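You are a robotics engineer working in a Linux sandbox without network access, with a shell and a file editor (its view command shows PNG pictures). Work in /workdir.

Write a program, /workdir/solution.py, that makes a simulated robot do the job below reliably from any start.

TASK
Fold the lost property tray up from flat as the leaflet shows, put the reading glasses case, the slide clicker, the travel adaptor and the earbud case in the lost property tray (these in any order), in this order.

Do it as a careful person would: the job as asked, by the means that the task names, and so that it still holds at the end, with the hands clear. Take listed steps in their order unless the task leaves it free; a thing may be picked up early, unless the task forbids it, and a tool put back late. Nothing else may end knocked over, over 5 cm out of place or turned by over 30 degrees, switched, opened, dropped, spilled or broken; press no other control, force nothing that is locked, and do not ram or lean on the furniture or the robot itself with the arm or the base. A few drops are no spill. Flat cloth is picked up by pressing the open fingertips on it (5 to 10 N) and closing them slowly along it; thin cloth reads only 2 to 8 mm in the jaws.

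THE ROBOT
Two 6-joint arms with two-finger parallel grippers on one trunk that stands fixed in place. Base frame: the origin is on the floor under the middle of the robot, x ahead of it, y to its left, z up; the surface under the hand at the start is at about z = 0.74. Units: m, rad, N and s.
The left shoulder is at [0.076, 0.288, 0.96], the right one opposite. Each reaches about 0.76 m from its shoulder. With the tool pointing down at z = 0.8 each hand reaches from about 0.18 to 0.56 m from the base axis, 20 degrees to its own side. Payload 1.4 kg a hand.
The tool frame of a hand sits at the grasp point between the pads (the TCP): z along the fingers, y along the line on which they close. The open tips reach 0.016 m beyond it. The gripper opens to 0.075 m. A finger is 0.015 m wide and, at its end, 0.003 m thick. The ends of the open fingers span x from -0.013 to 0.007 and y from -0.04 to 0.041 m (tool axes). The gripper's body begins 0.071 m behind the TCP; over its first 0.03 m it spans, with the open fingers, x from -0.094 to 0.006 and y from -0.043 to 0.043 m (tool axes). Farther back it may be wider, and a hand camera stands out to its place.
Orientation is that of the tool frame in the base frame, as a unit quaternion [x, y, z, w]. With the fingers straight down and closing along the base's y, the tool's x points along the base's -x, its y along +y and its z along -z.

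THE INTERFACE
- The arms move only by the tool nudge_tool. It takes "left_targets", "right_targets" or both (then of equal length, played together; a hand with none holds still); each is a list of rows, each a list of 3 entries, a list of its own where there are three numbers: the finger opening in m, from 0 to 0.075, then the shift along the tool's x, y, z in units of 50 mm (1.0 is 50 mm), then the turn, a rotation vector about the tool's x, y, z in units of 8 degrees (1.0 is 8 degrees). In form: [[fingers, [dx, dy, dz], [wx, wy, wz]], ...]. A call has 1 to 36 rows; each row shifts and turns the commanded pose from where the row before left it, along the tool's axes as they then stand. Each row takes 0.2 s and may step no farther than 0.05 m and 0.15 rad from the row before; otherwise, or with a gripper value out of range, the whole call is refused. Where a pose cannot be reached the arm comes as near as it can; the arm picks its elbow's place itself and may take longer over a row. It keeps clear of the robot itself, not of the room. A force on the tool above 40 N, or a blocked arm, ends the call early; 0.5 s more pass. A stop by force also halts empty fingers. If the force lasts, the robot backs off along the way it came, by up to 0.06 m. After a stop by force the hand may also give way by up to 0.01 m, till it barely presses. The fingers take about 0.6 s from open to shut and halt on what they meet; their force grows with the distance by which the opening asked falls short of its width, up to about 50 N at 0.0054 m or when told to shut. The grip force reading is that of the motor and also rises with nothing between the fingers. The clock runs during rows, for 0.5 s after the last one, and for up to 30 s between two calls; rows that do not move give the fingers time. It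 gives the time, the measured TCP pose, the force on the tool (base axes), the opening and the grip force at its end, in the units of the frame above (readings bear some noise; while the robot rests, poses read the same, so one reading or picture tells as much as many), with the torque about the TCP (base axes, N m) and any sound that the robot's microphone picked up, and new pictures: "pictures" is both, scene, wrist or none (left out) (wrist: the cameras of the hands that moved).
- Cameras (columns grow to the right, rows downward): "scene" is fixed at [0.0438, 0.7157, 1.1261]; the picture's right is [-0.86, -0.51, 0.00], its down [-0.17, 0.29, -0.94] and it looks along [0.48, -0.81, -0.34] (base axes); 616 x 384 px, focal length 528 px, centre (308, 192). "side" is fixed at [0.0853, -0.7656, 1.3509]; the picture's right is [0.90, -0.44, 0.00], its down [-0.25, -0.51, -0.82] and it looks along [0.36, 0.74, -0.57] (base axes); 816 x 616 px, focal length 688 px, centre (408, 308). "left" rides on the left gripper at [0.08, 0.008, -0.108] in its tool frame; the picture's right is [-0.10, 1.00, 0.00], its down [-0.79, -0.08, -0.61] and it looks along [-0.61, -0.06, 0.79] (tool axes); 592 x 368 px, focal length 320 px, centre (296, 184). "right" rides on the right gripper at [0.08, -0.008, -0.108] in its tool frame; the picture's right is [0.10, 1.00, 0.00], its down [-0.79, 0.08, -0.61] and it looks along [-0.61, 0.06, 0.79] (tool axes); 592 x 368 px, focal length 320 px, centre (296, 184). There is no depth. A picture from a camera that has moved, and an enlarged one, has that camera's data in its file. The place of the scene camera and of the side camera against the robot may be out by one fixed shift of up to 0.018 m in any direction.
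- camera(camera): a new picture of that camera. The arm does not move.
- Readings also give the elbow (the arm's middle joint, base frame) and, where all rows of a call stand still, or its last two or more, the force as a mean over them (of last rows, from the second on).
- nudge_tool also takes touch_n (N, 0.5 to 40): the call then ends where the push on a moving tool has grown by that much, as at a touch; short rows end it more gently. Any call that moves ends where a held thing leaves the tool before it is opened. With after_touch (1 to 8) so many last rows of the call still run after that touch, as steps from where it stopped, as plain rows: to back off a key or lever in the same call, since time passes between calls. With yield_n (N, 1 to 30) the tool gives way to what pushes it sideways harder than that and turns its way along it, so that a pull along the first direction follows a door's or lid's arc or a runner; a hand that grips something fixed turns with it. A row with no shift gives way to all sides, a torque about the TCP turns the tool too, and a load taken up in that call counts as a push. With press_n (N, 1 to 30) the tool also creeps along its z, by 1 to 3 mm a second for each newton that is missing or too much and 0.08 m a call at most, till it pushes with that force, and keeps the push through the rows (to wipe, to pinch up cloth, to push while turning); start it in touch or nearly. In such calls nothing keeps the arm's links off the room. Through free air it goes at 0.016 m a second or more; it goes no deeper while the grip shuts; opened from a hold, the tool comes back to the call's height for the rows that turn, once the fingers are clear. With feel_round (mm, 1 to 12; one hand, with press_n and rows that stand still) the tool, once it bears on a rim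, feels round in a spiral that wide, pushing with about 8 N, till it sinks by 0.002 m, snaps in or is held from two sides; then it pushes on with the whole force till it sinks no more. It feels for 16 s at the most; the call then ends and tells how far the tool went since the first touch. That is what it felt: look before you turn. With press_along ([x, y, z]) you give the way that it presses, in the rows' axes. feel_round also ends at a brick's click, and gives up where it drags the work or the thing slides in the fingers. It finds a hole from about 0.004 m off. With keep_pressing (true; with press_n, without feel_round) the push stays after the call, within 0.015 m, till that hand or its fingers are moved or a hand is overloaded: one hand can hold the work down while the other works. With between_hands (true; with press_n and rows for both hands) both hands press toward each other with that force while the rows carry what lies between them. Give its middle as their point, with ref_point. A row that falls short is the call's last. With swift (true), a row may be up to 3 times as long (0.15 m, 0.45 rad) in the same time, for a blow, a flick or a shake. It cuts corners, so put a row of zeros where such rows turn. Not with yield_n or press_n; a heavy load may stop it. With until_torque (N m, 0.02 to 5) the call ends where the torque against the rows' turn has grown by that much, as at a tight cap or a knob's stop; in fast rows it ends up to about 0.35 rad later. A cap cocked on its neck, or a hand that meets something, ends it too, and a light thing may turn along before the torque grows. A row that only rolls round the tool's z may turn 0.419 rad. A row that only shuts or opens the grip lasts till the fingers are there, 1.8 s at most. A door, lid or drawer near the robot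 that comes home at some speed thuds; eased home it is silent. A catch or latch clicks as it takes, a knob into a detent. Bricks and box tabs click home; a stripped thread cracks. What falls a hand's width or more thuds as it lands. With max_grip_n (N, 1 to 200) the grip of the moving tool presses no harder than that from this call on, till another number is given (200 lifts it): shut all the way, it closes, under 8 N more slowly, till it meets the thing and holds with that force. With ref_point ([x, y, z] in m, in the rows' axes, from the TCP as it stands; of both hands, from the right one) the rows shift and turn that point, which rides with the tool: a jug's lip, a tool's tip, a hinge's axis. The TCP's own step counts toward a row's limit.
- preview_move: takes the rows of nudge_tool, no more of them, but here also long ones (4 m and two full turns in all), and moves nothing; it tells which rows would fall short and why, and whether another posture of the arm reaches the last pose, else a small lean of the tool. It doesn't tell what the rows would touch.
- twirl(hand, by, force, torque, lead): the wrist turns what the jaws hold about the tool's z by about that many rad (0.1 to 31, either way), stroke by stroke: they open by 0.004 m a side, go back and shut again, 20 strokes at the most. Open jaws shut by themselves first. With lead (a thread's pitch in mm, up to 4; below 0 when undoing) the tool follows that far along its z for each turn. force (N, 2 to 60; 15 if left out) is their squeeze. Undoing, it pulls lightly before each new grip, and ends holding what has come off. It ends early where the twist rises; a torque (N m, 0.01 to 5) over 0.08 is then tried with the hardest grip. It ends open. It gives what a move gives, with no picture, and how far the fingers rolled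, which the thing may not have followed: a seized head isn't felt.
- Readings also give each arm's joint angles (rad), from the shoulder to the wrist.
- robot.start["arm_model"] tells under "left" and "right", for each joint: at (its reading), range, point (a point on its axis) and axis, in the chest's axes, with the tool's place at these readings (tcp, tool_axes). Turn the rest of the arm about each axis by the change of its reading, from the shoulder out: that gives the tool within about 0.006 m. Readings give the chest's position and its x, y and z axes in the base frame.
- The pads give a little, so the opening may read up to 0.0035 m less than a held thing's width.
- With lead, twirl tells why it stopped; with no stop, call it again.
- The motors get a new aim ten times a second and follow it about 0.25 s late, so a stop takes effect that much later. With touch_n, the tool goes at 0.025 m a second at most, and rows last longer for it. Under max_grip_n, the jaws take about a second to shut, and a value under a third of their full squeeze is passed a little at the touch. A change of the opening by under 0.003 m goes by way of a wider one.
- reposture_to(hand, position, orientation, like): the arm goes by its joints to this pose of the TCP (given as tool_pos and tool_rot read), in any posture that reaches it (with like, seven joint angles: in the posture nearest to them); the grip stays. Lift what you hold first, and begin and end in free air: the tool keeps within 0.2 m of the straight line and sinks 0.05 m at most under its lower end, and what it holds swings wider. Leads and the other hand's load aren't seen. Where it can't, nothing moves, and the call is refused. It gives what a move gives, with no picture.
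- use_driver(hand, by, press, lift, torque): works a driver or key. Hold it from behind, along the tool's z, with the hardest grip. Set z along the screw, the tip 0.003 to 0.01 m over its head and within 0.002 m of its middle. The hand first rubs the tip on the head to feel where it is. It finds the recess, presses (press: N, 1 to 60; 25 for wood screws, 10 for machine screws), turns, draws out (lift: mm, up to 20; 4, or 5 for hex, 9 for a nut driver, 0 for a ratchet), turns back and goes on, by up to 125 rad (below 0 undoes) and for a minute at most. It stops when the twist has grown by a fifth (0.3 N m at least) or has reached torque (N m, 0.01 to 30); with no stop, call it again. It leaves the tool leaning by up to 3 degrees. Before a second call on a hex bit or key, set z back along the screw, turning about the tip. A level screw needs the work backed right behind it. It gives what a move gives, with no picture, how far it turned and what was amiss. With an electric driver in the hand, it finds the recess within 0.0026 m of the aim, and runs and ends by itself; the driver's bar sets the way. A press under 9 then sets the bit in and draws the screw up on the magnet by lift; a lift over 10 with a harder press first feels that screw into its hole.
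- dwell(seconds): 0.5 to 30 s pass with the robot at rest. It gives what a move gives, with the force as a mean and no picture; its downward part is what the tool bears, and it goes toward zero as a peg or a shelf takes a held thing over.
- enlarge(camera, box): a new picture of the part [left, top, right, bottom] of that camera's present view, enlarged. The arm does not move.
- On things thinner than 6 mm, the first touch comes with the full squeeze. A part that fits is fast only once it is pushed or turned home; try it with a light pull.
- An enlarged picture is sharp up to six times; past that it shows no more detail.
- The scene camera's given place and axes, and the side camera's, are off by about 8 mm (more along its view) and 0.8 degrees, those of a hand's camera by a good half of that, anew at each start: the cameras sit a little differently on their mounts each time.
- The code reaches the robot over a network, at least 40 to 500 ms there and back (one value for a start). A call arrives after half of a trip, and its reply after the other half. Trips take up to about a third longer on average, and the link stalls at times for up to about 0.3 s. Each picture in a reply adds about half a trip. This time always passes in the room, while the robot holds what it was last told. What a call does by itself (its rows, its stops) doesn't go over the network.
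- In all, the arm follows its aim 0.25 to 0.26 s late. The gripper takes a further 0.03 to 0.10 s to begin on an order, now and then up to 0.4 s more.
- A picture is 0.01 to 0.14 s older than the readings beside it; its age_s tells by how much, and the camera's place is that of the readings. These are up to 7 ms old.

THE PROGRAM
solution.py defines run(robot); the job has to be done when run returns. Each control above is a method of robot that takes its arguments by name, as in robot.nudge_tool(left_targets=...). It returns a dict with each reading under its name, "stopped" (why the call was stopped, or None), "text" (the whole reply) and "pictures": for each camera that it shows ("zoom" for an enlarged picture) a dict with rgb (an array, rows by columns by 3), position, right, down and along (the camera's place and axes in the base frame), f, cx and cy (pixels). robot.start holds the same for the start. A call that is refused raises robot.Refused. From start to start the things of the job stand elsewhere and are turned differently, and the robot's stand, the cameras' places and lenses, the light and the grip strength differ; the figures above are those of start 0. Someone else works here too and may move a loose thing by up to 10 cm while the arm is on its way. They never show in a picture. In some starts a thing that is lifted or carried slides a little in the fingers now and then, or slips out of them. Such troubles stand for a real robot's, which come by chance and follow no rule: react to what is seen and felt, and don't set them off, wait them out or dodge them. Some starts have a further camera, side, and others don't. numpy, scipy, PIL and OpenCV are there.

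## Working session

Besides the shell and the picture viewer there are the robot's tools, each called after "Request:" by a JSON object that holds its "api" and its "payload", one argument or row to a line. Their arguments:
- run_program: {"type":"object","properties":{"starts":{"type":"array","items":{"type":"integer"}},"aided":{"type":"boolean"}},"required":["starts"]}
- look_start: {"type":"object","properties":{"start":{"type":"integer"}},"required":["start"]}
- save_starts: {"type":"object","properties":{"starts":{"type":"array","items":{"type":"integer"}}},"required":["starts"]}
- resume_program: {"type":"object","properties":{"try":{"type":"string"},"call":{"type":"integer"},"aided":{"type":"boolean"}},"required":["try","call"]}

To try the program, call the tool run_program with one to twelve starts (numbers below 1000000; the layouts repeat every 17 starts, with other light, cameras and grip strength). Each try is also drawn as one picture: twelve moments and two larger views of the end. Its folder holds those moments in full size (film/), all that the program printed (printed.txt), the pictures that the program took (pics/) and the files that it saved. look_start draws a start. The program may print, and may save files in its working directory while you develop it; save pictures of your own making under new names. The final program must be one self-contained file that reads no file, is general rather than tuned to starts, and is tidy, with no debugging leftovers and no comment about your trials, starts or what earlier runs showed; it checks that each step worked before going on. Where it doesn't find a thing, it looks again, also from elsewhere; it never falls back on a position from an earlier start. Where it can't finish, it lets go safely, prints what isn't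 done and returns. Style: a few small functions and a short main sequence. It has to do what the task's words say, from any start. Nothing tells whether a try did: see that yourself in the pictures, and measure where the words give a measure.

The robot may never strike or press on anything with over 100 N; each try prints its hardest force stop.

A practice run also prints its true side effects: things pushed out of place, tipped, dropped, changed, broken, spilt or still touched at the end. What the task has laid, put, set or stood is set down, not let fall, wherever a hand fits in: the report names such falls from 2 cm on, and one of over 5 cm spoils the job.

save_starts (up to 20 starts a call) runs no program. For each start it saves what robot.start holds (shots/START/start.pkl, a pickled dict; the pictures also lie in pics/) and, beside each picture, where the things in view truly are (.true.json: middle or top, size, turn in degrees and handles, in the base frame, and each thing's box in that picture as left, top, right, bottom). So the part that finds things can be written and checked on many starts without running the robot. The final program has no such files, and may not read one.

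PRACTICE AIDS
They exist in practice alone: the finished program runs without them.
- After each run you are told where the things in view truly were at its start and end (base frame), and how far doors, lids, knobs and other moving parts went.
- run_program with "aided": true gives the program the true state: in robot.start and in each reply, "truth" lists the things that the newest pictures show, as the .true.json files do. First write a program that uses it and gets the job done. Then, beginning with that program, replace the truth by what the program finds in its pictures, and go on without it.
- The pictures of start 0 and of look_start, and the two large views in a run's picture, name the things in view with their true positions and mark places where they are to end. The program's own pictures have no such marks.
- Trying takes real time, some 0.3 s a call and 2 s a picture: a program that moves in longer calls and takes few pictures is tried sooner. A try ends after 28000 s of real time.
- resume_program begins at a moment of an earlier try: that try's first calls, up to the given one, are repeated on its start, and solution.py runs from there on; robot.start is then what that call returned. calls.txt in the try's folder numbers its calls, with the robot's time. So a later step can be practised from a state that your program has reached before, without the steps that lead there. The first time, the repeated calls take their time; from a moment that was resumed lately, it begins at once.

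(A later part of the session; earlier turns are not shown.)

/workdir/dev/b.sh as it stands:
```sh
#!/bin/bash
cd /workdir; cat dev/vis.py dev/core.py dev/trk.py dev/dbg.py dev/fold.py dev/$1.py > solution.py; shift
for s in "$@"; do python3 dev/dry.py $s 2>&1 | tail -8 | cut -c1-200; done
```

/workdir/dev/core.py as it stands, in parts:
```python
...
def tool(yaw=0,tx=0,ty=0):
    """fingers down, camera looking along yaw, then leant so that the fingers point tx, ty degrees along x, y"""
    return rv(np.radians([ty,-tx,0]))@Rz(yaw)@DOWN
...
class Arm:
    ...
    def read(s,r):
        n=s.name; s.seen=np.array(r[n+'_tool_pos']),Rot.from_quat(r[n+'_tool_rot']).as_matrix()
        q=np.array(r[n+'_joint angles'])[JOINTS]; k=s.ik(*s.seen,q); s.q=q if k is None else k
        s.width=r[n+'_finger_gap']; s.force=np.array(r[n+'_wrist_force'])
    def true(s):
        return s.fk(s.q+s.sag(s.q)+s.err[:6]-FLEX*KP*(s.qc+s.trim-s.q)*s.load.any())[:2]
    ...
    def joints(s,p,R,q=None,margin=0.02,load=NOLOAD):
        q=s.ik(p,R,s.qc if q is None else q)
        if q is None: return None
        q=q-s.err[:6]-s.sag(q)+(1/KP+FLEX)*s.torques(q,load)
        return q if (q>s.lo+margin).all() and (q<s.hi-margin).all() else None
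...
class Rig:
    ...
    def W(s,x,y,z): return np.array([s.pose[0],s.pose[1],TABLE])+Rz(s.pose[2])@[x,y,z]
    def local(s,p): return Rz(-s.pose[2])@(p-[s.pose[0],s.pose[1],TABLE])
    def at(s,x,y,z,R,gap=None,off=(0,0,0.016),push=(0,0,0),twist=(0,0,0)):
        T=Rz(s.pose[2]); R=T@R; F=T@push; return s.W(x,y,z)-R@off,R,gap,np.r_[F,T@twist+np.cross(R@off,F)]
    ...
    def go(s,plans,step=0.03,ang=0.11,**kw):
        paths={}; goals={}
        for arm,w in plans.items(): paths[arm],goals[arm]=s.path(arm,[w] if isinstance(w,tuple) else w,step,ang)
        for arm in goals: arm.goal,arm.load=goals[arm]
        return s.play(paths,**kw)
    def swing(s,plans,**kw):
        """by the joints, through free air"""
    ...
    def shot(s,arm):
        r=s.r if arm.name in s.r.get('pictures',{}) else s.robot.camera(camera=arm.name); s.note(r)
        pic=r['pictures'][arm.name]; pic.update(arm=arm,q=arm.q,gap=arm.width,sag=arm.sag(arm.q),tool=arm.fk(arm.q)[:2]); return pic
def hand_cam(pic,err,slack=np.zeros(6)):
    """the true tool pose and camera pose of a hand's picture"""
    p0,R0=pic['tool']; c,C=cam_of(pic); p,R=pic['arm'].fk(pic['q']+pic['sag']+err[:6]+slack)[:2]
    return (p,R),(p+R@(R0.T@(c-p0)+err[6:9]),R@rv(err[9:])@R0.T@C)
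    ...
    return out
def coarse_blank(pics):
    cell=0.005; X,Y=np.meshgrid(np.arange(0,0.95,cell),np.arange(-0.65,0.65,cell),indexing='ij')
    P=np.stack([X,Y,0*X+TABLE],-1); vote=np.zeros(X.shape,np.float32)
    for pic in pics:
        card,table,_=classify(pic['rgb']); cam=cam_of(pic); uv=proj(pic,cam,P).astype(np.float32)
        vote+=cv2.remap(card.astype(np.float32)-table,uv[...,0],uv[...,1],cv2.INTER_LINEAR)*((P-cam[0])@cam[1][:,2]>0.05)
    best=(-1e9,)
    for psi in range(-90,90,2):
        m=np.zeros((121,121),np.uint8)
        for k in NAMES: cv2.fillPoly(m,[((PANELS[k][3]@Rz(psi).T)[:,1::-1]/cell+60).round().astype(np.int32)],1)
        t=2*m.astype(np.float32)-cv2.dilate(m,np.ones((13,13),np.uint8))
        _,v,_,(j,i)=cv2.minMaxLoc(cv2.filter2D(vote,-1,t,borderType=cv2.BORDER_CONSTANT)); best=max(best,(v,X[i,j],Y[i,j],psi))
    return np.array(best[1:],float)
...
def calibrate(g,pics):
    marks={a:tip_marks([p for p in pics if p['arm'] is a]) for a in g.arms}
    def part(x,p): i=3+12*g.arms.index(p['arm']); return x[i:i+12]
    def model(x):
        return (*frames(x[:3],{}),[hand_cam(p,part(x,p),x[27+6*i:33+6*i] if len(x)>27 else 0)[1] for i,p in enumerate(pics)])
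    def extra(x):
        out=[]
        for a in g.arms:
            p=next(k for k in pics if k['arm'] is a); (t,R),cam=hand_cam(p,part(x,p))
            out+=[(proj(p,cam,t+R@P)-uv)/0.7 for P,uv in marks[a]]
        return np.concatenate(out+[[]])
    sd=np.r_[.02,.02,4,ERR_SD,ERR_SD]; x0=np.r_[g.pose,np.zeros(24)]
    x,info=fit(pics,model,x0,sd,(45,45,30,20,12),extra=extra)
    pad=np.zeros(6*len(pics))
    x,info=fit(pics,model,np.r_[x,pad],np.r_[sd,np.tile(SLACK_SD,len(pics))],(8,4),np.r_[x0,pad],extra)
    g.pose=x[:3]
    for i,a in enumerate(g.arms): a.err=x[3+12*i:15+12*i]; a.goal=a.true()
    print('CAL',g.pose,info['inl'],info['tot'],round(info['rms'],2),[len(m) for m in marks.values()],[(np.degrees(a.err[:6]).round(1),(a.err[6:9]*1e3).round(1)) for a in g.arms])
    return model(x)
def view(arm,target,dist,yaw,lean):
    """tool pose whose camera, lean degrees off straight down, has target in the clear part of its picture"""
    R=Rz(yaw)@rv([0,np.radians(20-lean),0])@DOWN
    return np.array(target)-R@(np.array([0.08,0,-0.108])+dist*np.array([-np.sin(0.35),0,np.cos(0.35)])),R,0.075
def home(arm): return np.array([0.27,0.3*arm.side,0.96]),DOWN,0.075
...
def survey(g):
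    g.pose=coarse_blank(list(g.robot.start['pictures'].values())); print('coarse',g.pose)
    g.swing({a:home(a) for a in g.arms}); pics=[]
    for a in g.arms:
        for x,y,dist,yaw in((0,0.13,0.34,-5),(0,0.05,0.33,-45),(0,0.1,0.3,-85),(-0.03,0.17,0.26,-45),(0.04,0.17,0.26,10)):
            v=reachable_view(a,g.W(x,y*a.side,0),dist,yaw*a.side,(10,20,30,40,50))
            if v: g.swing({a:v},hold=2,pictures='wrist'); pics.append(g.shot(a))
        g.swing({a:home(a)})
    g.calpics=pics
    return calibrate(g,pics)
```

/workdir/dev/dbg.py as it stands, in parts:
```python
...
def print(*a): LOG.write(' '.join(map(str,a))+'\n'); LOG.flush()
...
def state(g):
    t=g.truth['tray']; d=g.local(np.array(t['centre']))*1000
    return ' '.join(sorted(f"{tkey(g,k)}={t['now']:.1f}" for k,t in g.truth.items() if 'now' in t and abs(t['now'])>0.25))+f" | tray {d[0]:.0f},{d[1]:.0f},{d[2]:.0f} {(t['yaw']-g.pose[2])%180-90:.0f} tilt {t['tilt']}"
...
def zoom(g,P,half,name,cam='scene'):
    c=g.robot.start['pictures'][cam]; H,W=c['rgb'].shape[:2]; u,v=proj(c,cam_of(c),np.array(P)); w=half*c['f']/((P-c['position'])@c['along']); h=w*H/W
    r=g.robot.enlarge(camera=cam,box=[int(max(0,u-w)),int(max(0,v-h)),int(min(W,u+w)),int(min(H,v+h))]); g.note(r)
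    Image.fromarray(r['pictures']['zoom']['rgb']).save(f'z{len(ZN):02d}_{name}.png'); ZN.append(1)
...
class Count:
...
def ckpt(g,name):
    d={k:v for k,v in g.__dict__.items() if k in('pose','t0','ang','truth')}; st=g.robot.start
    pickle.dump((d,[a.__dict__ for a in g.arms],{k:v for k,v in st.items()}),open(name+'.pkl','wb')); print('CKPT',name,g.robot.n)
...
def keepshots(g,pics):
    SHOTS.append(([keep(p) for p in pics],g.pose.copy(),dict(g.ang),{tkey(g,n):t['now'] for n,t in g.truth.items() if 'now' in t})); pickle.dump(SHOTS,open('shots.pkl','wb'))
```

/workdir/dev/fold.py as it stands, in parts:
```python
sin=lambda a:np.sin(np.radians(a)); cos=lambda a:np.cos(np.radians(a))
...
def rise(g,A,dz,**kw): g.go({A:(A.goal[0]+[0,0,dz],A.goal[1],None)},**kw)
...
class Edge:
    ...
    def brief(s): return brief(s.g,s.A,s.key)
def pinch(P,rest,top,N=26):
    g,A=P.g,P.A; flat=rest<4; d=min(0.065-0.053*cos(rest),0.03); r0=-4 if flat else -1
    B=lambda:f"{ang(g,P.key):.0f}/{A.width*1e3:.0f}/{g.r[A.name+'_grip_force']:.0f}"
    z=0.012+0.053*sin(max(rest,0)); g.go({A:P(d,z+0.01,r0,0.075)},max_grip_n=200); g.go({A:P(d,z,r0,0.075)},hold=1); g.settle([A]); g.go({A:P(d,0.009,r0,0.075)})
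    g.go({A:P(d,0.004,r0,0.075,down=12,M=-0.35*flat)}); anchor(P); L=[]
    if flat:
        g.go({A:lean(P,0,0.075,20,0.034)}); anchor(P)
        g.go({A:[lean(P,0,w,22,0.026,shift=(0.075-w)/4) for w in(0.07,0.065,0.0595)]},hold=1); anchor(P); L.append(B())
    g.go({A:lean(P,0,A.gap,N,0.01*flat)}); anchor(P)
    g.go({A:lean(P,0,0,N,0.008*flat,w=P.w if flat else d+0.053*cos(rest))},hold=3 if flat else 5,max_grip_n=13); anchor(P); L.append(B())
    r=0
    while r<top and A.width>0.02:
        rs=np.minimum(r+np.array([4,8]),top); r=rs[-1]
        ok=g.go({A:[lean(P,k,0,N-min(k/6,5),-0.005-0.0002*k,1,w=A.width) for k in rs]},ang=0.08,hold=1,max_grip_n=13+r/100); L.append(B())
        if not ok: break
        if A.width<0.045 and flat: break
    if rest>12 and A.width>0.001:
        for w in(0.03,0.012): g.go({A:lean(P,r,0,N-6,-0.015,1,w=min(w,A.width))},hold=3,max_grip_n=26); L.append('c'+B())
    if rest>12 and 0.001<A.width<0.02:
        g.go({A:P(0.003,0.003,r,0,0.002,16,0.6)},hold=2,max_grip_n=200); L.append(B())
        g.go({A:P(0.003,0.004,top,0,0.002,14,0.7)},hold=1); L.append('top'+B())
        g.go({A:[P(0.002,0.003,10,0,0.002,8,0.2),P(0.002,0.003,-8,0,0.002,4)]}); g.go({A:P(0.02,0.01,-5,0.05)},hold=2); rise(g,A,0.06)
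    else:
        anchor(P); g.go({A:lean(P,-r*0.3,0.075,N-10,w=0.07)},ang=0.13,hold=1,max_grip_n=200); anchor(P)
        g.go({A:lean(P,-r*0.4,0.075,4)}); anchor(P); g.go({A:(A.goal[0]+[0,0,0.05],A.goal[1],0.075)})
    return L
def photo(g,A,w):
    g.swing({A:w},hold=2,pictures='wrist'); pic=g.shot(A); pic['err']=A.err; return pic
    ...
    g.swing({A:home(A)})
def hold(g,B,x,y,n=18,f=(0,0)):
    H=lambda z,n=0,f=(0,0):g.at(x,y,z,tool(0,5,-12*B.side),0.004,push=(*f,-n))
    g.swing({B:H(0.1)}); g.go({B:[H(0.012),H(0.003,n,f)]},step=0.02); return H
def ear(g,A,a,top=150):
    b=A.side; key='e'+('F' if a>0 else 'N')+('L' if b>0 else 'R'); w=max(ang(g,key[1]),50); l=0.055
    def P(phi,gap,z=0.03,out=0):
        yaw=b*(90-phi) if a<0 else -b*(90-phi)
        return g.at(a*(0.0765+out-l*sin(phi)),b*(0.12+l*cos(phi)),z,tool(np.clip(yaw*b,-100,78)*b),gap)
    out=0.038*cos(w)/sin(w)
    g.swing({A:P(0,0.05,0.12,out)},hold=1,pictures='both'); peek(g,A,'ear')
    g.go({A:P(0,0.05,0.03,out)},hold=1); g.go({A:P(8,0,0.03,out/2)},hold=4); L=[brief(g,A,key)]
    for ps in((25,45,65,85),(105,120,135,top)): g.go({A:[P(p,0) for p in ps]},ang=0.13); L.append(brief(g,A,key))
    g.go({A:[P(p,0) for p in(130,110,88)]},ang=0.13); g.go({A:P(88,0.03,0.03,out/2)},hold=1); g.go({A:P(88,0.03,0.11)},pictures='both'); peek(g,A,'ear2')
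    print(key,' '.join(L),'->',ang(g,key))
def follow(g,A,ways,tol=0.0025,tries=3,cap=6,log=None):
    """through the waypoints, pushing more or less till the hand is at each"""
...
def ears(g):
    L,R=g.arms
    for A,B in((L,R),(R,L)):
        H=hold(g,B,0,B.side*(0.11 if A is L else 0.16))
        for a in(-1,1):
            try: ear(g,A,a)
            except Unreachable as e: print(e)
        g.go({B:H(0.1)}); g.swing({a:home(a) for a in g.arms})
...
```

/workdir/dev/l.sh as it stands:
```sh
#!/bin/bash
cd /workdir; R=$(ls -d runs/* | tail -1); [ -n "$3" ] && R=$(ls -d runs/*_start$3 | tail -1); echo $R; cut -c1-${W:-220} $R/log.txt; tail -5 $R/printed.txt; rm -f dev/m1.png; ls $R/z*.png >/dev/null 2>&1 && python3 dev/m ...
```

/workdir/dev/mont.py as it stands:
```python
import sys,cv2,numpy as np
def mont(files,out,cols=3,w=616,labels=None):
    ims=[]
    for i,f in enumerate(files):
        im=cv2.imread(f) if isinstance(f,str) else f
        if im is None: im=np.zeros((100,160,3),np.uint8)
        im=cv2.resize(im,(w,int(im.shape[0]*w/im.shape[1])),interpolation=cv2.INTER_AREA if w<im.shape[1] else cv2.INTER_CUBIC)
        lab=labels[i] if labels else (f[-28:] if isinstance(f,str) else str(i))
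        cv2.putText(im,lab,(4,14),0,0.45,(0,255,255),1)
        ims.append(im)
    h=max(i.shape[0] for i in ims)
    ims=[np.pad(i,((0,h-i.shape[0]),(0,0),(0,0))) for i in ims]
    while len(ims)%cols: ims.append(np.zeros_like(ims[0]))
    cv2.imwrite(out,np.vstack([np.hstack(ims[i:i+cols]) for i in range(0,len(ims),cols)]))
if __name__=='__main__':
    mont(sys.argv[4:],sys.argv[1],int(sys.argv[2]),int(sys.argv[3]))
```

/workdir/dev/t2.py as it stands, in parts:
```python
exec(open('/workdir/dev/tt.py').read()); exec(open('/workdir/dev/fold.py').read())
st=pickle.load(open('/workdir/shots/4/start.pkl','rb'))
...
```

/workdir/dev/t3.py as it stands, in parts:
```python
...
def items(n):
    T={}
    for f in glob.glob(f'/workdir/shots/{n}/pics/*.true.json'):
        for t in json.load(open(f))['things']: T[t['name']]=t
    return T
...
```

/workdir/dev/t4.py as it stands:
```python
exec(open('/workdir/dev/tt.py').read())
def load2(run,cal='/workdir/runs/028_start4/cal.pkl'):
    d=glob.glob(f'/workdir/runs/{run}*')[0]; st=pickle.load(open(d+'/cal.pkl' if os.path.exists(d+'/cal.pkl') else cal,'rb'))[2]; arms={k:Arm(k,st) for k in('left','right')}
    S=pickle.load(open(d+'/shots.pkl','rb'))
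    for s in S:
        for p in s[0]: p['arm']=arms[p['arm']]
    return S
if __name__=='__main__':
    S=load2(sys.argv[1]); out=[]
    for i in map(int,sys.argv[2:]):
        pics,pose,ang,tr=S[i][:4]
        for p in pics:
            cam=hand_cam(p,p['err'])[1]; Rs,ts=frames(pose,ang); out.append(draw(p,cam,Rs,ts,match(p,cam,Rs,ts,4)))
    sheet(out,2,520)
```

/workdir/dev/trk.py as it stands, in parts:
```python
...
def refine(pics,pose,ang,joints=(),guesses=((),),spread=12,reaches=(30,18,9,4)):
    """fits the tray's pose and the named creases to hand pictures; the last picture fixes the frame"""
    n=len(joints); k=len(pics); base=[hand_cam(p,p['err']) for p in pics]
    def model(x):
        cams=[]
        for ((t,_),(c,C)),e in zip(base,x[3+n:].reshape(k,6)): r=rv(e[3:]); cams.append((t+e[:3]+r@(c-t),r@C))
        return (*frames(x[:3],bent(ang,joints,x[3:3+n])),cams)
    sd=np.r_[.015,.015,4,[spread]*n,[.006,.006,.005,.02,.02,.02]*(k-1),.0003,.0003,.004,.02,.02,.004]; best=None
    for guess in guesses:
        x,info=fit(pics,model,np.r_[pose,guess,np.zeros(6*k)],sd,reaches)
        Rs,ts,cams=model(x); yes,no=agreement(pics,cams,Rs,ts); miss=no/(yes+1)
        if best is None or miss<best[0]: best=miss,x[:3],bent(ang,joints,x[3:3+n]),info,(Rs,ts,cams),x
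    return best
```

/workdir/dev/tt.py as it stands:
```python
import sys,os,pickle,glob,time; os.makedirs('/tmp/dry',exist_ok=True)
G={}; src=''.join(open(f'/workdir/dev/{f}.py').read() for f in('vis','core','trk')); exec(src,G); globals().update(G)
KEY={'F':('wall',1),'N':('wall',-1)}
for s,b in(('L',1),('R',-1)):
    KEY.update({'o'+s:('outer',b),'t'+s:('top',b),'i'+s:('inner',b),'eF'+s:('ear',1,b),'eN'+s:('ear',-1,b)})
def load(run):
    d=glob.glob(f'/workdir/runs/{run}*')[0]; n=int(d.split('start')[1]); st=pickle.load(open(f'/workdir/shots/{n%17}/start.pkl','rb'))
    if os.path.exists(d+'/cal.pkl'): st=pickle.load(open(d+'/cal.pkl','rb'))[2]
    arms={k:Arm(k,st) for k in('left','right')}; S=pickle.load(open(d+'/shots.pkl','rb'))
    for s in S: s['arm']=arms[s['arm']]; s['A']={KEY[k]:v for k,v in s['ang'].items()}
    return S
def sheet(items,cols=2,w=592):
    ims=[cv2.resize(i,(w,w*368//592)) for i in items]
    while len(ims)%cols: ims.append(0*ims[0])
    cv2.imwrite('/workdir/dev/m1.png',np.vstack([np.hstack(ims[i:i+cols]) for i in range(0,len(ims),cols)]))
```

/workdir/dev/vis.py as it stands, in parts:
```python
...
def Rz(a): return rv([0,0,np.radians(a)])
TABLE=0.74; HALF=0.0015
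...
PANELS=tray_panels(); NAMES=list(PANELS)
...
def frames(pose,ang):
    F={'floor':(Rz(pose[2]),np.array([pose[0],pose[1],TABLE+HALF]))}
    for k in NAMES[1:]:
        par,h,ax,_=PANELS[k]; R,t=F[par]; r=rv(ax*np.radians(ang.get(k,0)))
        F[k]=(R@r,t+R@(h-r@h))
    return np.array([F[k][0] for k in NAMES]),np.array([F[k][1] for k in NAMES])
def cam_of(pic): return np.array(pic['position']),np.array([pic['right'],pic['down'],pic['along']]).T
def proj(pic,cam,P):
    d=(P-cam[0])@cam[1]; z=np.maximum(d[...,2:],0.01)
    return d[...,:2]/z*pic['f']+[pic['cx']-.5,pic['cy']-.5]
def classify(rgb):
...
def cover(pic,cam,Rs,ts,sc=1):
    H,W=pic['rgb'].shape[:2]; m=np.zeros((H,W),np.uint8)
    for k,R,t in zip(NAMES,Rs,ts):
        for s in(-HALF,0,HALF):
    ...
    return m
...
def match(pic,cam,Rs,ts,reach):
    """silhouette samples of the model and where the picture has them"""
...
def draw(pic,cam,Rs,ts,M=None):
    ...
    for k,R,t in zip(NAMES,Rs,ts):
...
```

```bash
cd /workdir; python3 - <<'EOF'
s=open('/workdir/dev/core.py').read()
s=s.replace("def coarse_blank(pics):","def coarse_blank(pics,ang={},cams=None):")
s=s.replace("P=np.stack([X,Y,0*X+TABLE],-1); vote","Rs,ts=frames(np.zeros(3),ang); polys=[PANELS[k][3]@R.T+t for k,R,t in zip(NAMES,Rs,ts)]\n    P=np.stack([X,Y,0*X+np.vstack(polys)[:,2].mean()*0.6+0.4*TABLE],-1); vote")
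s=s.replace("cam=cam_of(pic); uv=proj(pic,cam,P).astype","cam=hand_cam(pic,pic['err'])[1] if 'err' in pic else cam_of(pic); uv=proj(pic,cam,P).astype")
s=s.replace("for k in NAMES: cv2.fillPoly(m,[((PANELS[k][3]@Rz(psi).T)","for k in polys: cv2.fillPoly(m,[((k@Rz(psi).T)")
s=s.replace("print('CAL',g.pose,info['inl'],info['tot'],round(info['rms'],2),[len(m) for m in marks.values()],[(np.degrees(a.err[:6]).round(1),(a.err[6:9]*1e3).round(1)) for a in g.arms])","print('CAL',g.pose,info['inl'],info['tot'],round(info['rms'],2),[len(m) for m in marks.values()])").replace("; print('coarse',g.pose)","")
open('/workdir/dev/core.py','w').write(s)
s=open('/workdir/dev/fold.py').read()
a=s.index('def photo('); b=s.index('def hold(')
new='''class Failed(Exception): pass
def photo(g,A,w):
    g.swing({A:w},hold=2,pictures='wrist'); pic=g.shot(A); pic['err']=A.err; return pic
def overview(g,A,x=0):
    for dist,lean in((0.31,45),(0.29,38),(0.27,30),(0.24,22)):
        for yaw in(-90,-75,-60,-40):
            w=view(A,g.W(x,0.15*A.side,0.02),dist,g.pose[2]+yaw*A.side,lean)
            if A.joints(*w[:2],A.at,0.08) is not None: return photo(g,A,w)
    return photo(g,A,home(A))
def observe(g,pics,joints=(),guesses=((),)):
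    miss,pose,ang=refine(pics,g.pose,g.ang,joints,guesses)[:3]
    if miss>0.07:
        m,p,a=refine(pics,coarse_blank(pics,g.ang),g.ang,joints,guesses,reaches=(45,30,18,9,4))[:3]; print('SEARCH',round(miss,3),round(m,3))
        if m<miss: miss,pose,ang=m,p,a
    g.pose,g.ang=pose,ang; keepshots(g,pics)
    return miss
def glance(P,joint,guesses):
    g,A=P.g,P.A; wide=overview(g,A,P.hinge[0]/2); observe(g,[wide],[joint],[(k,) for k in guesses]); rest=g.ang[joint[0]]
    w=P(0.016,0.03+0.053*sin(max(rest,0)),0,0.075)
    if A.joints(*w[:2]) is None or rest>64: return rest
    g.swing({A:P(0.03,0.08,6,0.075)})
    miss=observe(g,[wide,photo(g,A,w)],[joint],[(rest,)]); rest=g.ang[joint[0]]
    print(f'  seen {rest:.1f}/{ang(g,P.key):.1f} miss {miss:.3f}',g.pose.round(3),state(g).split('|')[1][:15]); return rest
def drag(g,A,target):
    """slides the tray under the open fingertips"""
    x=-0.1 if g.pose[0]>0.46 and g.ang.get(('wall',-1),0)<5 else 0; y=np.clip(0.06*A.side-g.pose[1]/2,-0.08,0.08); start=g.pose.copy()
    H=lambda z,n=0,f=(0,0):g.at(x,y,z,tool(-20*A.side),0.06,push=(*f,-n))
    g.swing({A:H(0.09)}); g.go({A:[H(0.012),H(0.003,9)]},step=0.02,max_grip_n=200); p,R=A.true()
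    g.go({A:(p,R,0.06,H(0,10)[3])}); p,R=A.true(); p=g.local(p); R=Rz(-start[2])@R; ways=[]; d=target-start
    n=int(np.ceil(max(np.linalg.norm(d[:2])/0.03,abs(d[2])/8)))
    for i in range(1,n+1): g.pose=start+d*i/n; ways.append(g.at(*p,R,0.06,(0,0,0),(0,0,-10)))
    follow(g,A,ways[:-1],0.01,1); follow(g,A,ways[-1:],0.004,4)
    p,R=A.true(); g.go({A:(p,R,0.06)}); rise(g,A,0.09)
def centre(g,A,x):
    for _ in range(3):
        target=np.array([x,np.clip(g.pose[1],-0.04,0.04),0])
        if (np.abs(target-g.pose)<[0.011,0.02,5]).all(): return
        drag(g,A,target); observe(g,[overview(g,A)]); print('drag',target,g.pose.round(3))
def wall(g,A,a):
    P=Edge(g,A,(a*0.0765,0.095*A.side),(a,0),'F' if a>0 else 'N'); x=0.385 if a>0 else 0.407
    for i in range(10):
        centre(g,A,x); rest=glance(P,[('wall',a)],(0,15,30,50,75)); top=62 if a>0 else 54
        if rest>64: print(P.key,'done',rest); return
        if (g.pose[0]-x)*a>0.013: continue
        while top>30 and A.joints(*P(0,0.003,top,0)[:2],load=P(0,0.003,top,0,0,14,0.7)[3]) is None: top-=2
        print(P.key,top,*pinch(P,rest,top-4*(rest<12)))
    raise Failed('wall')
def prebend(g,A):
    b=A.side; k='L' if b>0 else 'R'; P=Edge(g,A,(0,b*0.18),(0,b),'i'+k)
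    for i in range(5):
        if glance(P,[('inner',b)],(0,12))>6: break
        print(P.key,*pinch(P,0,38))
    else: raise Failed('prebend')
    rise(g,A,0.06); g.swing({A:home(A)})
'''
s=s[:a]+new+s[b:]
s=s.replace("def pinch(P,rest,top,N=26)","def pinch(P,rest,top,N=25)").replace("rs=np.minimum(r+np.array([4,8]),top)","rs=np.minimum(r+np.array([2.5,5,7.5,10]),top)")
s=s.replace("w=max(ang(g,key[1]),50)","w=max(g.ang['wall',a],50)")
s=s.replace("    print(key,' '.join(L),'->',ang(g,key))","    print(key,' '.join(L),'->',ang(g,key)); g.ang['ear',a,b]=75")
s=s.replace("        H=hold(g,B,0,B.side*(0.11","        print('look',observe(g,[overview(g,A)]),g.pose); g.swing({A:home(A)}); H=hold(g,B,0,B.side*(0.11")
open('/workdir/dev/fold.py','w').write(s)
EOF
cat > dev/e29.py <<'EOF'
def run(robot):
    g=Rig(Count(robot)); survey(g); L,R=g.arms; ckpt(g,'cal')
    try:
        A=L if g.pose[1]>0 else R; centre(g,A,0.39); g.swing({A:home(A)})
        for H in g.arms: prebend(g,H)
        A=L if g.pose[1]>0 else R
        for a in(1,-1): wall(g,A,a)
        g.swing({A:home(A)}); ckpt(g,'walls'); ears(g); print(state(g)); ckpt(g,'ears'); zoom(g,g.W(0,0,0.04),0.25,'ears','scene')
    except (Unreachable,Failed) as e: print(e)
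EOF
dev/b.sh e29
```

```text
(no output)
```

Request:
{"api": "run_program", "payload": {
  "starts": [12],
  "aided": true
}}

```text
start 12: the program ran to its end; ended at 801 s after 516 calls; force stops 1, the hardest at 40 N; side effects: none; picture: runs/040_start12/film.png
truly, at the start (base frame, m): lost property tray middle [0.48, -0.045, 0.741], turned 91.0 degrees; reading glasses case middle [0.537, 0.362, 0.756], turned 128.0 degrees; lost property tray inside top [0.476, -0.045, 0.743], turned 91.0 degrees; slide clicker middle [0.391, -0.47, 0.75], turned -13.0 degrees; travel adaptor middle [0.436, -0.352, 0.759], turned 31.0 degrees; earbud case middle [0.404, 0.291, 0.752], turned 146.0 degrees; lost property tray right back ear middle [0.374, 0.107, 0.741], turned to 0.0 degrees (shut 90.0, open 0.0); lost property tray right wall top middle [0.475, 0.135, 0.741], turned to 0.0 degrees (shut 90.0, open 0.0); lost property tray right outer wall middle [0.476, 0.105, 0.741], turned to 0.0 degrees (shut 90.0, open 0.0); lost property tray right inner wall middle [0.474, 0.164, 0.741], turned to 0.0 degrees (shut 90.0, open 0.0); lost property tray back wall middle [0.376, -0.048, 0.741], turned to 0.0 degrees (shut 90.0, open 0.0); lost property tray right front ear middle [0.577, 0.112, 0.741], turned to 0.0 degrees (shut 90.0, open 0.0); lost property tray left back ear middle [0.382, -0.202, 0.741], turned to 0.0 degrees (shut 90.0, open 0.0); lost property tray front wall middle [0.583, -0.042, 0.741], turned to 0.0 degrees (shut 90.0, open 0.0); lost property tray left inner wall middle [0.485, -0.254, 0.741], turned to 0.0 degrees (shut 90.0, open 0.0); lost property tray left wall top middle [0.484, -0.225, 0.741], turned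 to 0.0 degrees (shut 90.0, open 0.0)
truly, at the end (base frame, m): lost property tray middle [0.389, -0.038, 0.741], turned 88.0 degrees; reading glasses case middle [0.537, 0.362, 0.756], turned 128.0 degrees; lost property tray inside top [0.385, -0.038, 0.743], turned 88.0 degrees; slide clicker middle [0.391, -0.47, 0.75], turned -13.0 degrees; travel adaptor middle [0.436, -0.352, 0.759], turned 31.0 degrees; earbud case middle [0.404, 0.291, 0.752], turned 146.0 degrees; lost property tray left back ear middle [0.283, -0.189, 0.742], turned to 0.1 degrees (shut 90.0, open 0.0); lost property tray left outer wall middle [0.385, -0.188, 0.742], turned to 0.1 degrees (shut 90.0, open 0.0); lost property tray left wall top middle [0.384, -0.218, 0.742], turned to 0.8 degrees (shut 90.0, open 0.0); lost property tray back wall middle [0.286, -0.035, 0.742], turned to 0.1 degrees (shut 90.0, open 0.0); lost property tray left inner wall middle [0.383, -0.247, 0.747], turned to 10.6 degrees (shut 90.0, open 0.0); lost property tray left front ear middle [0.474, -0.195, 0.764], turned to -10.1 degrees (shut 90.0, open 0.0); lost property tray front wall middle [0.473, -0.041, 0.767], turned to 73.8 degrees (shut 90.0, open 0.0); lost property tray right inner wall middle [0.396, 0.17, 0.747], turned to 11.8 degrees (shut 90.0, open 0.0); lost property tray right back ear middle [0.292, 0.119, 0.742], turned to 0.2 degrees (shut 90.0, open 0.0); lost property tray right outer wall middle [0.394, 0.112, 0.742], turned to 0.0 degrees (shut 90.0, open 0.0)
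truly, parts that move: lost property tray right back ear turns from 90 (shut) to 0 (open) degrees: 0 at the start, 0 to 0.3 on the way, 0.2 at the end; lost property tray right wall top turns from 90 (shut) to 0 (open) degrees: 0 at the start, 0 to 11.4 on the way, 0.3 at the end; lost property tray right outer wall turns from 90 (shut) to 0 (open) degrees: 0 at the start, -0.2 to 1 on the way, 0 at the end; lost property tray right inner wall turns from 90 (shut) to 0 (open) degrees: 0 at the start, 0 to 34.7 on the way, 11.8 at the end; lost property tray back wall turns from 90 (shut) to 0 (open) degrees: 0 at the start, -1.5 to 0.1 on the way, 0.1 at the end; lost property tray right front ear turns from 90 (shut) to 0 (open) degrees: 0 at the start, -28.2 to 0.2 on the way, -10.1 at the end; lost property tray left back ear turns from 90 (shut) to 0 (open) degrees: 0 at the start, 0 to 0.3 on the way, 0.1 at the end; lost property tray front wall turns from 90 (shut) to 0 (open) degrees: 0 at the start, 0 to 147.2 on the way, 73.8 at the end
```

```bash
cd /workdir; W=170 dev/l.sh 1 800 | uniq
```

```text
runs/040_start12
CAL [ 0.476  -0.0433  2.1234] 1391 1668 0.13 [2, 2]
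CKPT cal 13
drag [ 0.39 -0.04  0.  ] [ 0.399 -0.04  -0.135]
  seen 0.1/0.0 miss 0.019 [ 0.398 -0.041  0.24 ]  tray 3,-0,2 -1
iL 0/61/11 0/61/10 6/61/8 12/60/12 24/52/15 35/52/11
  seen 12.8/11.8 miss 0.022 [ 0.397 -0.038  0.111]  tray 4,-1,2 -1
  seen 0.5/0.0 miss 0.023 [ 0.398 -0.037 -0.317]  tray 3,-1,2 -1
iR -0/61/5 -0/61/14 5/60/13 11/60/9 18/53/4 32/52/10
  seen 12.3/10.6 miss 0.022 [ 0.399 -0.04  -0.371]  tray 2,-2,2 -1
STOP the force on the tool passed i []
drag [ 0.385 -0.04   0.   ] [ 0.39  -0.038 -0.468]
  seen -1.3/0.1 miss 0.022 [ 0.39  -0.038 -0.348]  tray 3,-2,1 -1
F 62 0/59/0 0/53/10 10/52/9 19/52/14 7/39/0
  seen 3.5/6.8 miss 0.027 [ 0.396 -0.041  0.104]  tray 3,1,1 -0 
F 62 7/59/0 7/52/13 16/51/10 26/51/8 36/50/11 46/50/9 56/49/11 64/49/12
  seen 30.7/29.4 miss 0.018 [ 0.402 -0.039  0.317]  tray 2,-1,1 -0
drag [ 0.385  -0.0391  0.    ] [ 0.39  -0.038 -0.014]
  seen 30.0/29.3 miss 0.018 [ 0.389 -0.037 -0.05 ]  tray 3,-2,1 0 
STOP the arm was blocked; the comma []
F 62 29/63/14 42/60/9 55/51/4 61/43/14 75/40/6 c126/8/6 c127/2/27 129/2/50 top147/3/50
F done 80.59357344514721
drag [ 0.407  -0.0332  0.    ] [ 0.393 -0.035 -0.519]
drag [ 0.407  -0.0347  0.    ] [ 0.392 -0.035 -0.614]
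drag [ 0.407  -0.0346  0.    ] [ 0.391 -0.036 -0.793]
  seen 16.2/0.0 miss 0.060 [ 0.391 -0.051 -0.957]  tray 2,14,1 -0
drag [ 0.407 -0.04   0.   ] [ 0.392 -0.034 -0.74 ]
drag [ 0.407 -0.034  0.   ] [ 0.391 -0.035 -0.87 ]
drag [ 0.407  -0.0351  0.    ] [ 0.393 -0.038 -0.989]
  seen 24.9/0.1 miss 0.058 [ 0.392 -0.051 -1.024]  tray 3,13,1 0 
drag [ 0.407 -0.04   0.   ] [ 0.395 -0.035 -0.783]
drag [ 0.407  -0.0349  0.    ] [ 0.395 -0.036 -0.937]
drag [ 0.407  -0.0362  0.    ] [ 0.394 -0.036 -0.939]
  seen 12.0/0.1 miss 0.057 [ 0.393 -0.05  -1.12 ]  tray 2,14,1 0 
drag [ 0.407 -0.04   0.   ] [ 0.394 -0.036 -1.057]
drag [ 0.407  -0.0363  0.    ] [ 0.395 -0.037 -1.159]
drag [ 0.407  -0.0367  0.    ] [ 0.394 -0.036 -1.22 ]
  seen 13.2/0.1 miss 0.059 [ 0.393 -0.05  -1.335]  tray 2,13,1 -1
drag [ 0.407 -0.04   0.   ] [ 0.393 -0.036 -1.27 ]
drag [ 0.407  -0.0356  0.    ] [ 0.393 -0.037 -1.337]
drag [ 0.407  -0.0372  0.    ] [ 0.394 -0.036 -1.286]
  seen 30.6/0.1 miss 0.070 [ 0.395 -0.051 -1.569]  tray 0,14,1 -0
N 52 0/49/1 0/0/22
drag [ 0.407 -0.04   0.   ] [ 0.387 -0.039 -1.447]
drag [ 0.407  -0.0395  0.    ] [ 0.395 -0.047 -1.253]
drag [ 0.407 -0.04   0.   ] [ 0.395 -0.047 -1.265]
  seen 12.8/0.1 miss 0.061 [ 0.394 -0.053 -1.13 ]  tray 1,13,1 0 
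N 52 0/49/1 0/19/0 c0/0/7 c0/0/6
drag [ 0.407 -0.04   0.   ] [ 0.39  -0.042 -1.059]
drag [ 0.407 -0.04   0.   ] [ 0.395 -0.046 -1.262]
drag [ 0.407 -0.04   0.   ] [ 0.394 -0.048 -1.322]
SEARCH 0.074 0.075
SEARCH 0.071 0.07
  seen 29.3/0.1 miss 0.070 [ 0.394 -0.049 -1.294]  tray 1,10,1 0 
drag [ 0.407 -0.04   0.   ] [ 0.395 -0.05  -1.18 ]
drag [ 0.407 -0.04   0.   ] [ 0.396 -0.048 -0.396]
drag [ 0.407 -0.04   0.   ] [ 0.395 -0.052 -0.348]
SEARCH 0.074 0.072
  seen 28.7/0.1 miss 0.069 [ 0.394 -0.056 -1.648]  tray -1,16,1 -
drag [ 0.407 -0.04   0.   ] [ 0.397 -0.05  -1.337]
SEARCH 0.073 0.07
  seen 31.2/0.1 miss 0.070 [ 0.396 -0.048 -1.408]  tray -1,11,1 -
N 52 0/48/1 0/24/0 0/0/23
SEARCH 0.071 0.076
drag [ 0.407 -0.04   0.   ] [ 0.393 -0.049 -0.481]
SEARCH 0.07 0.071
drag [ 0.407 -0.04   0.   ] [ 0.393 -0.045 -0.596]
drag [ 0.407 -0.04   0.   ] [ 0.391 -0.053 -0.802]
SEARCH 0.085 0.086
SEARCH 0.078 0.076
  seen 17.0/0.1 miss 0.076 [ 0.39  -0.043 -0.157]  tray -1,5,1 -2
wall
```

```bash
cd /workdir; python3 - <<'EOF'
s=open('/workdir/dev/trk.py').read()
s=s.replace("    n=len(joints); k=len(pics);","""    loose=[(c,) for c in NAMES[1:] if not any(c in j for j in joints) and (ang.get(c,0)>5 or c[0]=='ear' and ang.get(('wall',c[1]),0)+50*any(('wall',c[1]) in j for j in joints)>40)]
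    sds=[spread]*len(joints)+[4]*len(loose); joints=[*joints,*loose]
    n=len(joints); k=len(pics);""").replace("[spread]*n","sds").replace("np.r_[pose,guess,np.zeros(6*k)]","np.r_[pose,guess,[ang.get(c,0) for c, in loose],np.zeros(6*k)]")
open('/workdir/dev/trk.py','w').write(s)
EOF
cat > dev/t5.py <<'EOF'
import sys; A=sys.argv; sys.argv=A[:1]; __name__='x'; exec(open('/workdir/dev/t4.py').read()); np.set_printoptions(precision=1,suppress=True)
S=load2(A[1]); ang=S[int(A[2])-1][2]; pose=S[int(A[2])-1][1]; out=[]; a=1
for i,(pics,p0,_,tr,*_) in list(enumerate(S))[int(A[2]):int(A[3])]:
    t=time.time()
    miss,pose,ang,info,(Rs,ts,cams),x=refine(pics,pose,ang,[[('wall',a)]],[(k,) for k in(0,15,30,50,75)])
    if ang['wall',1]>64: a=-1
    print(i,len(pics),round(miss,3),pose*[1e3,1e3,1],{k:(round(ang.get(KEY[k],0)),round(v)) for k,v in tr.items() if abs(v)>2 or abs(ang.get(KEY[k],0))>2},round(time.time()-t,1))
    if str(i) in A[4:]: out+=[draw(p,c,Rs,ts,match(p,c,Rs,ts,4)) for p,c in zip(pics,cams)]
if out: sheet(out,2,520)
EOF
python3 dev/t5.py 040 15 28 18 23
```

```text
15 2 0.018 [401.7 -37.5   0.3] {'iL': (13, 12), 'F': (30, 29), 'iR': (13, 11)} 0.3
16 1 0.028 [390.1 -37.8  -0. ] {'iL': (14, 12), 'F': (33, 29), 'iR': (14, 11)} 0.1
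17 1 0.025 [388.8 -35.5   0.2] {'iL': (13, 12), 'F': (31, 29), 'iR': (13, 11)} 0.1
18 2 0.018 [388.9 -36.5  -0.1] {'iL': (13, 12), 'F': (30, 29), 'iR': (13, 11)} 0.3
19 1 0.03 [394.5 -33.2   0. ] {'iL': (13, 12), 'eFL': (0, -10), 'F': (81, 80), 'iR': (12, 11), 'eFR': (-10, -10)} 0.1
20 1 0.034 [392.1 -34.4  -0.5] {'iL': (13, 12), 'N': (14, 0), 'eFL': (0, -10), 'F': (81, 79), 'iR': (13, 11), 'eFR': (-11, -10)} 0.2
21 1 0.032 [391.4 -34.3  -0.6] {'iL': (13, 12), 'N': (13, 0), 'eFL': (0, -10), 'F': (81, 79), 'iR': (14, 11), 'eFR': (-11, -10)} 0.2
22 1 0.032 [390.3 -34.5  -0.8] {'iL': (12, 12), 'N': (15, 0), 'eFL': (0, -10), 'F': (80, 79), 'iR': (14, 11), 'eFR': (-11, -10)} 0.2
23 1 0.039 [390.1 -35.6  -0.8] {'iL': (12, 12), 'N': (16, 0), 'eFL': (0, -10), 'F': (80, 79), 'iR': (14, 11), 'eFR': (-11, -10)} 0.2
24 2 0.051 [390.1 -35.6  -0.8] {'iL': (13, 12), 'N': (16, 0), 'eFL': (0, -10), 'F': (80, 79), 'iR': (14, 11), 'eFR': (-11, -10)} 0.3
25 1 0.032 [390.6 -34.5  -0.7] {'iL': (12, 12), 'N': (14, 0), 'eFL': (0, -10), 'F': (80, 79), 'iR': (13, 11), 'eFR': (-10, -10)} 0.2
26 1 0.033 [389.8 -33.8  -0.9] {'iL': (12, 12), 'N': (15, 0), 'eFL': (0, -10), 'F': (80, 79), 'iR': (13, 11), 'eFR': (-10, -10)} 0.2
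27 1 0.031 [391.7 -35.9  -1. ] {'iL': (13, 12), 'N': (14, 0), 'eFL': (0, -10), 'F': (80, 79), 'iR': (13, 11), 'eFR': (-10, -10)} 0.2
```

View /workdir/dev/m1.png

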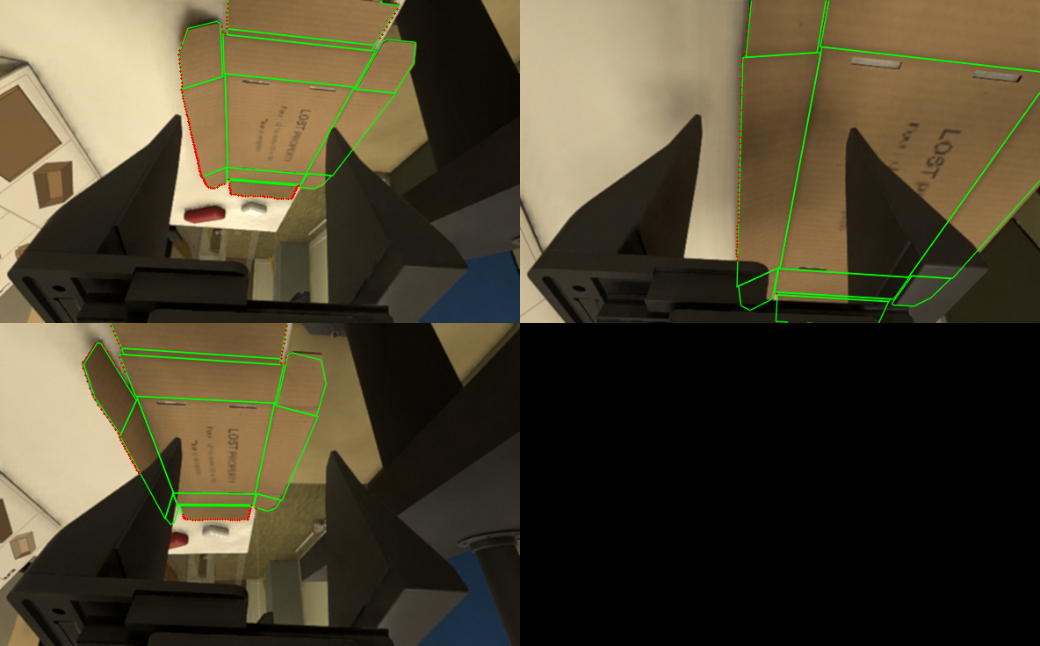

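```bash
cd /workdir; cat > dev/t7.py <<'EOF'
import sys; A=sys.argv; sys.argv=A[:1]; __name__='x'; exec(open('/workdir/dev/t4.py').read())
S=load2('040'); out=[]
for p in (S[23][0][0],S[24][0][1]):
    card,table,_=classify(p['rgb']); im=p['rgb'][...,::-1].copy(); out.append(im.copy()); im[card]=(0,128,255); im[table]=(255,200,200); out.append(im)
sheet(out,2,480)
p=S[23][0][0]['rgb'].astype(float)+3
for u,v in((390,60),(400,140),(300,150),(150,150),(345,100),(380,230)): c=p[v-2:v+3,u-2:u+3].mean((0,1)); print(u,v,np.log(c[0]/c[1]).round(2),np.log(c[1]/c[2]).round(2),c.max().round())
EOF
python3 dev/t7.py
```

```text
390 60 0.16 0.46 97.0
400 140 0.16 0.46 106.0
300 150 0.25 0.42 114.0
150 150 0.27 0.46 88.0
345 100 0.24 0.43 112.0
380 230 0.14 0.3 33.0
```

View /workdir/dev/m1.png

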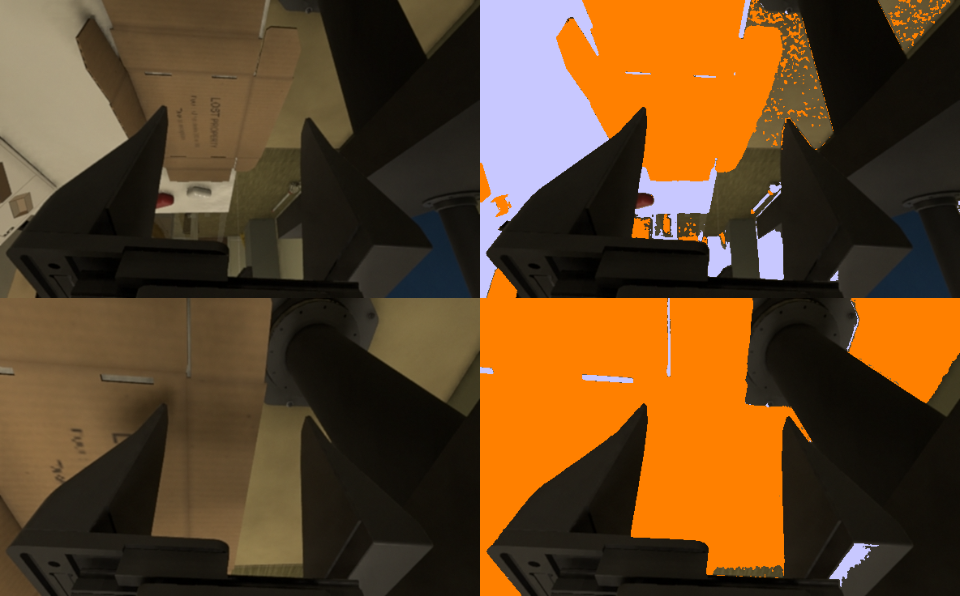

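```bash
cd /workdir; cat > dev/t7.py <<'EOF'
import sys; A=sys.argv; sys.argv=A[:1]; __name__='x'; exec(open('/workdir/dev/t4.py').read()); np.set_printoptions(precision=2,suppress=True)
for run,idx in(('040',(1,3,5,7,10,15,18,19,24)),('039',(1,2,9,10))):
  S=load2(run)
  for i in idx:
    pics,pose,ang,tr=S[i][:4]
    for p in pics:
        im=cv2.GaussianBlur(p['rgb'].astype(np.float32),(0,0),0.7)+3; L=np.log(im); rg=L[...,0]-L[...,1]; gb=L[...,1]-L[...,2]; v=im.max(2)
        m=cv2.erode(cover(p,hand_cam(p,p['err'])[1],*frames(pose,ang)),np.ones((15,15),np.uint8))>0; m&=(v>55)&(rg>0.12); w=(v>90)&(rg+gb<0.42)&(rg+gb>0.05)&~m
        print(run,i,p['arm'].name[0],'card',np.percentile(rg[m],[2,10,50,90]),np.percentile(gb[m],[2,50,98]),np.percentile(v[m],[5,50,95]).round(),'table',w.sum(),np.percentile(rg[w],[50,98]),np.median(gb[w]).round(2),np.median(v[w]).round())
EOF
python3 dev/t7.py | cut -c1-150
```

```text
040 1 l card [0.21 0.22 0.22 0.23] [0.4  0.44 0.46] [ 96. 110. 127.] table 43576 [0.06 0.09] 0.21 169.0
040 3 l card [0.21 0.22 0.22 0.23] [0.4  0.44 0.46] [ 94. 109. 125.] table 42105 [0.06 0.09] 0.21 168.0
040 5 r card [0.22 0.24 0.24 0.25] [0.39 0.43 0.46] [ 92. 117. 129.] table 42177 [0.08 0.11] 0.2 175.0
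040 7 r card [0.23 0.24 0.25 0.25] [0.4  0.43 0.46] [ 94. 114. 127.] table 41751 [0.08 0.11] 0.2 171.0
040 10 r card [0.23 0.24 0.24 0.25] [0.4  0.43 0.46] [100. 118. 131.] table 47669 [0.08 0.11] 0.2 175.0
040 15 r card [0.23 0.24 0.24 0.25] [0.4  0.43 0.46] [ 98. 116. 129.] table 46327 [0.08 0.11] 0.21 172.0
040 15 r card [0.23 0.24 0.25 0.26] [0.4  0.44 0.48] [ 76. 101. 116.] table 60470 [0.08 0.11] 0.22 151.0
040 18 r card [0.23 0.24 0.24 0.25] [0.39 0.43 0.46] [102. 120. 134.] table 47611 [0.08 0.11] 0.2 179.0
040 18 r card [0.23 0.24 0.25 0.26] [0.4  0.44 0.48] [ 74.  99. 114.] table 60211 [0.08 0.11] 0.22 151.0
040 19 r card [0.22 0.24 0.25 0.25] [0.39 0.43 0.47] [ 88. 112. 129.] table 50203 [0.08 0.11] 0.21 172.0
040 24 r card [0.22 0.24 0.25 0.26] [0.39 0.44 0.5 ] [ 71. 106. 123.] table 34431 [0.08 0.1 ] 0.2 170.0
040 24 r card [0.23 0.24 0.25 0.26] [0.39 0.45 0.5 ] [ 78. 107. 138.] table 574 [0.09 0.13] 0.21 106.0
039 1 l card [0.16 0.17 0.18 0.18] [0.37 0.4  0.43] [ 95. 108. 116.] table 56970 [0.02 0.1 ] 0.19 152.0
039 1 l card [0.16 0.17 0.17 0.18] [0.37 0.4  0.43] [ 87. 114. 125.] table 76030 [0.01 0.07] 0.18 162.0
039 2 r card [0.19 0.2  0.21 0.21] [0.39 0.43 0.47] [ 80. 101. 113.] table 55606 [0.04 0.08] 0.2 143.0
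039 2 r card [0.19 0.2  0.21 0.22] [0.39 0.43 0.49] [ 72.  97. 114.] table 87331 [0.04 0.06] 0.21 143.0
039 9 l card [0.16 0.17 0.18 0.19] [0.37 0.41 0.45] [ 69.  99. 107.] table 59662 [0.02 0.08] 0.19 141.0
039 9 l card [0.16 0.17 0.18 0.18] [0.36 0.4  0.43] [ 77. 109. 121.] table 77652 [0.03 0.1 ] 0.21 124.0
039 10 l card [0.16 0.17 0.18 0.19] [0.37 0.4  0.45] [ 77. 112. 127.] table 44077 [0.02 0.1 ] 0.18 166.0
039 10 l card [0.16 0.17 0.18 0.2 ] [0.38 0.42 0.47] [ 70.  93. 110.] table 15205 [0.01 0.08] 0.18 147.0
```

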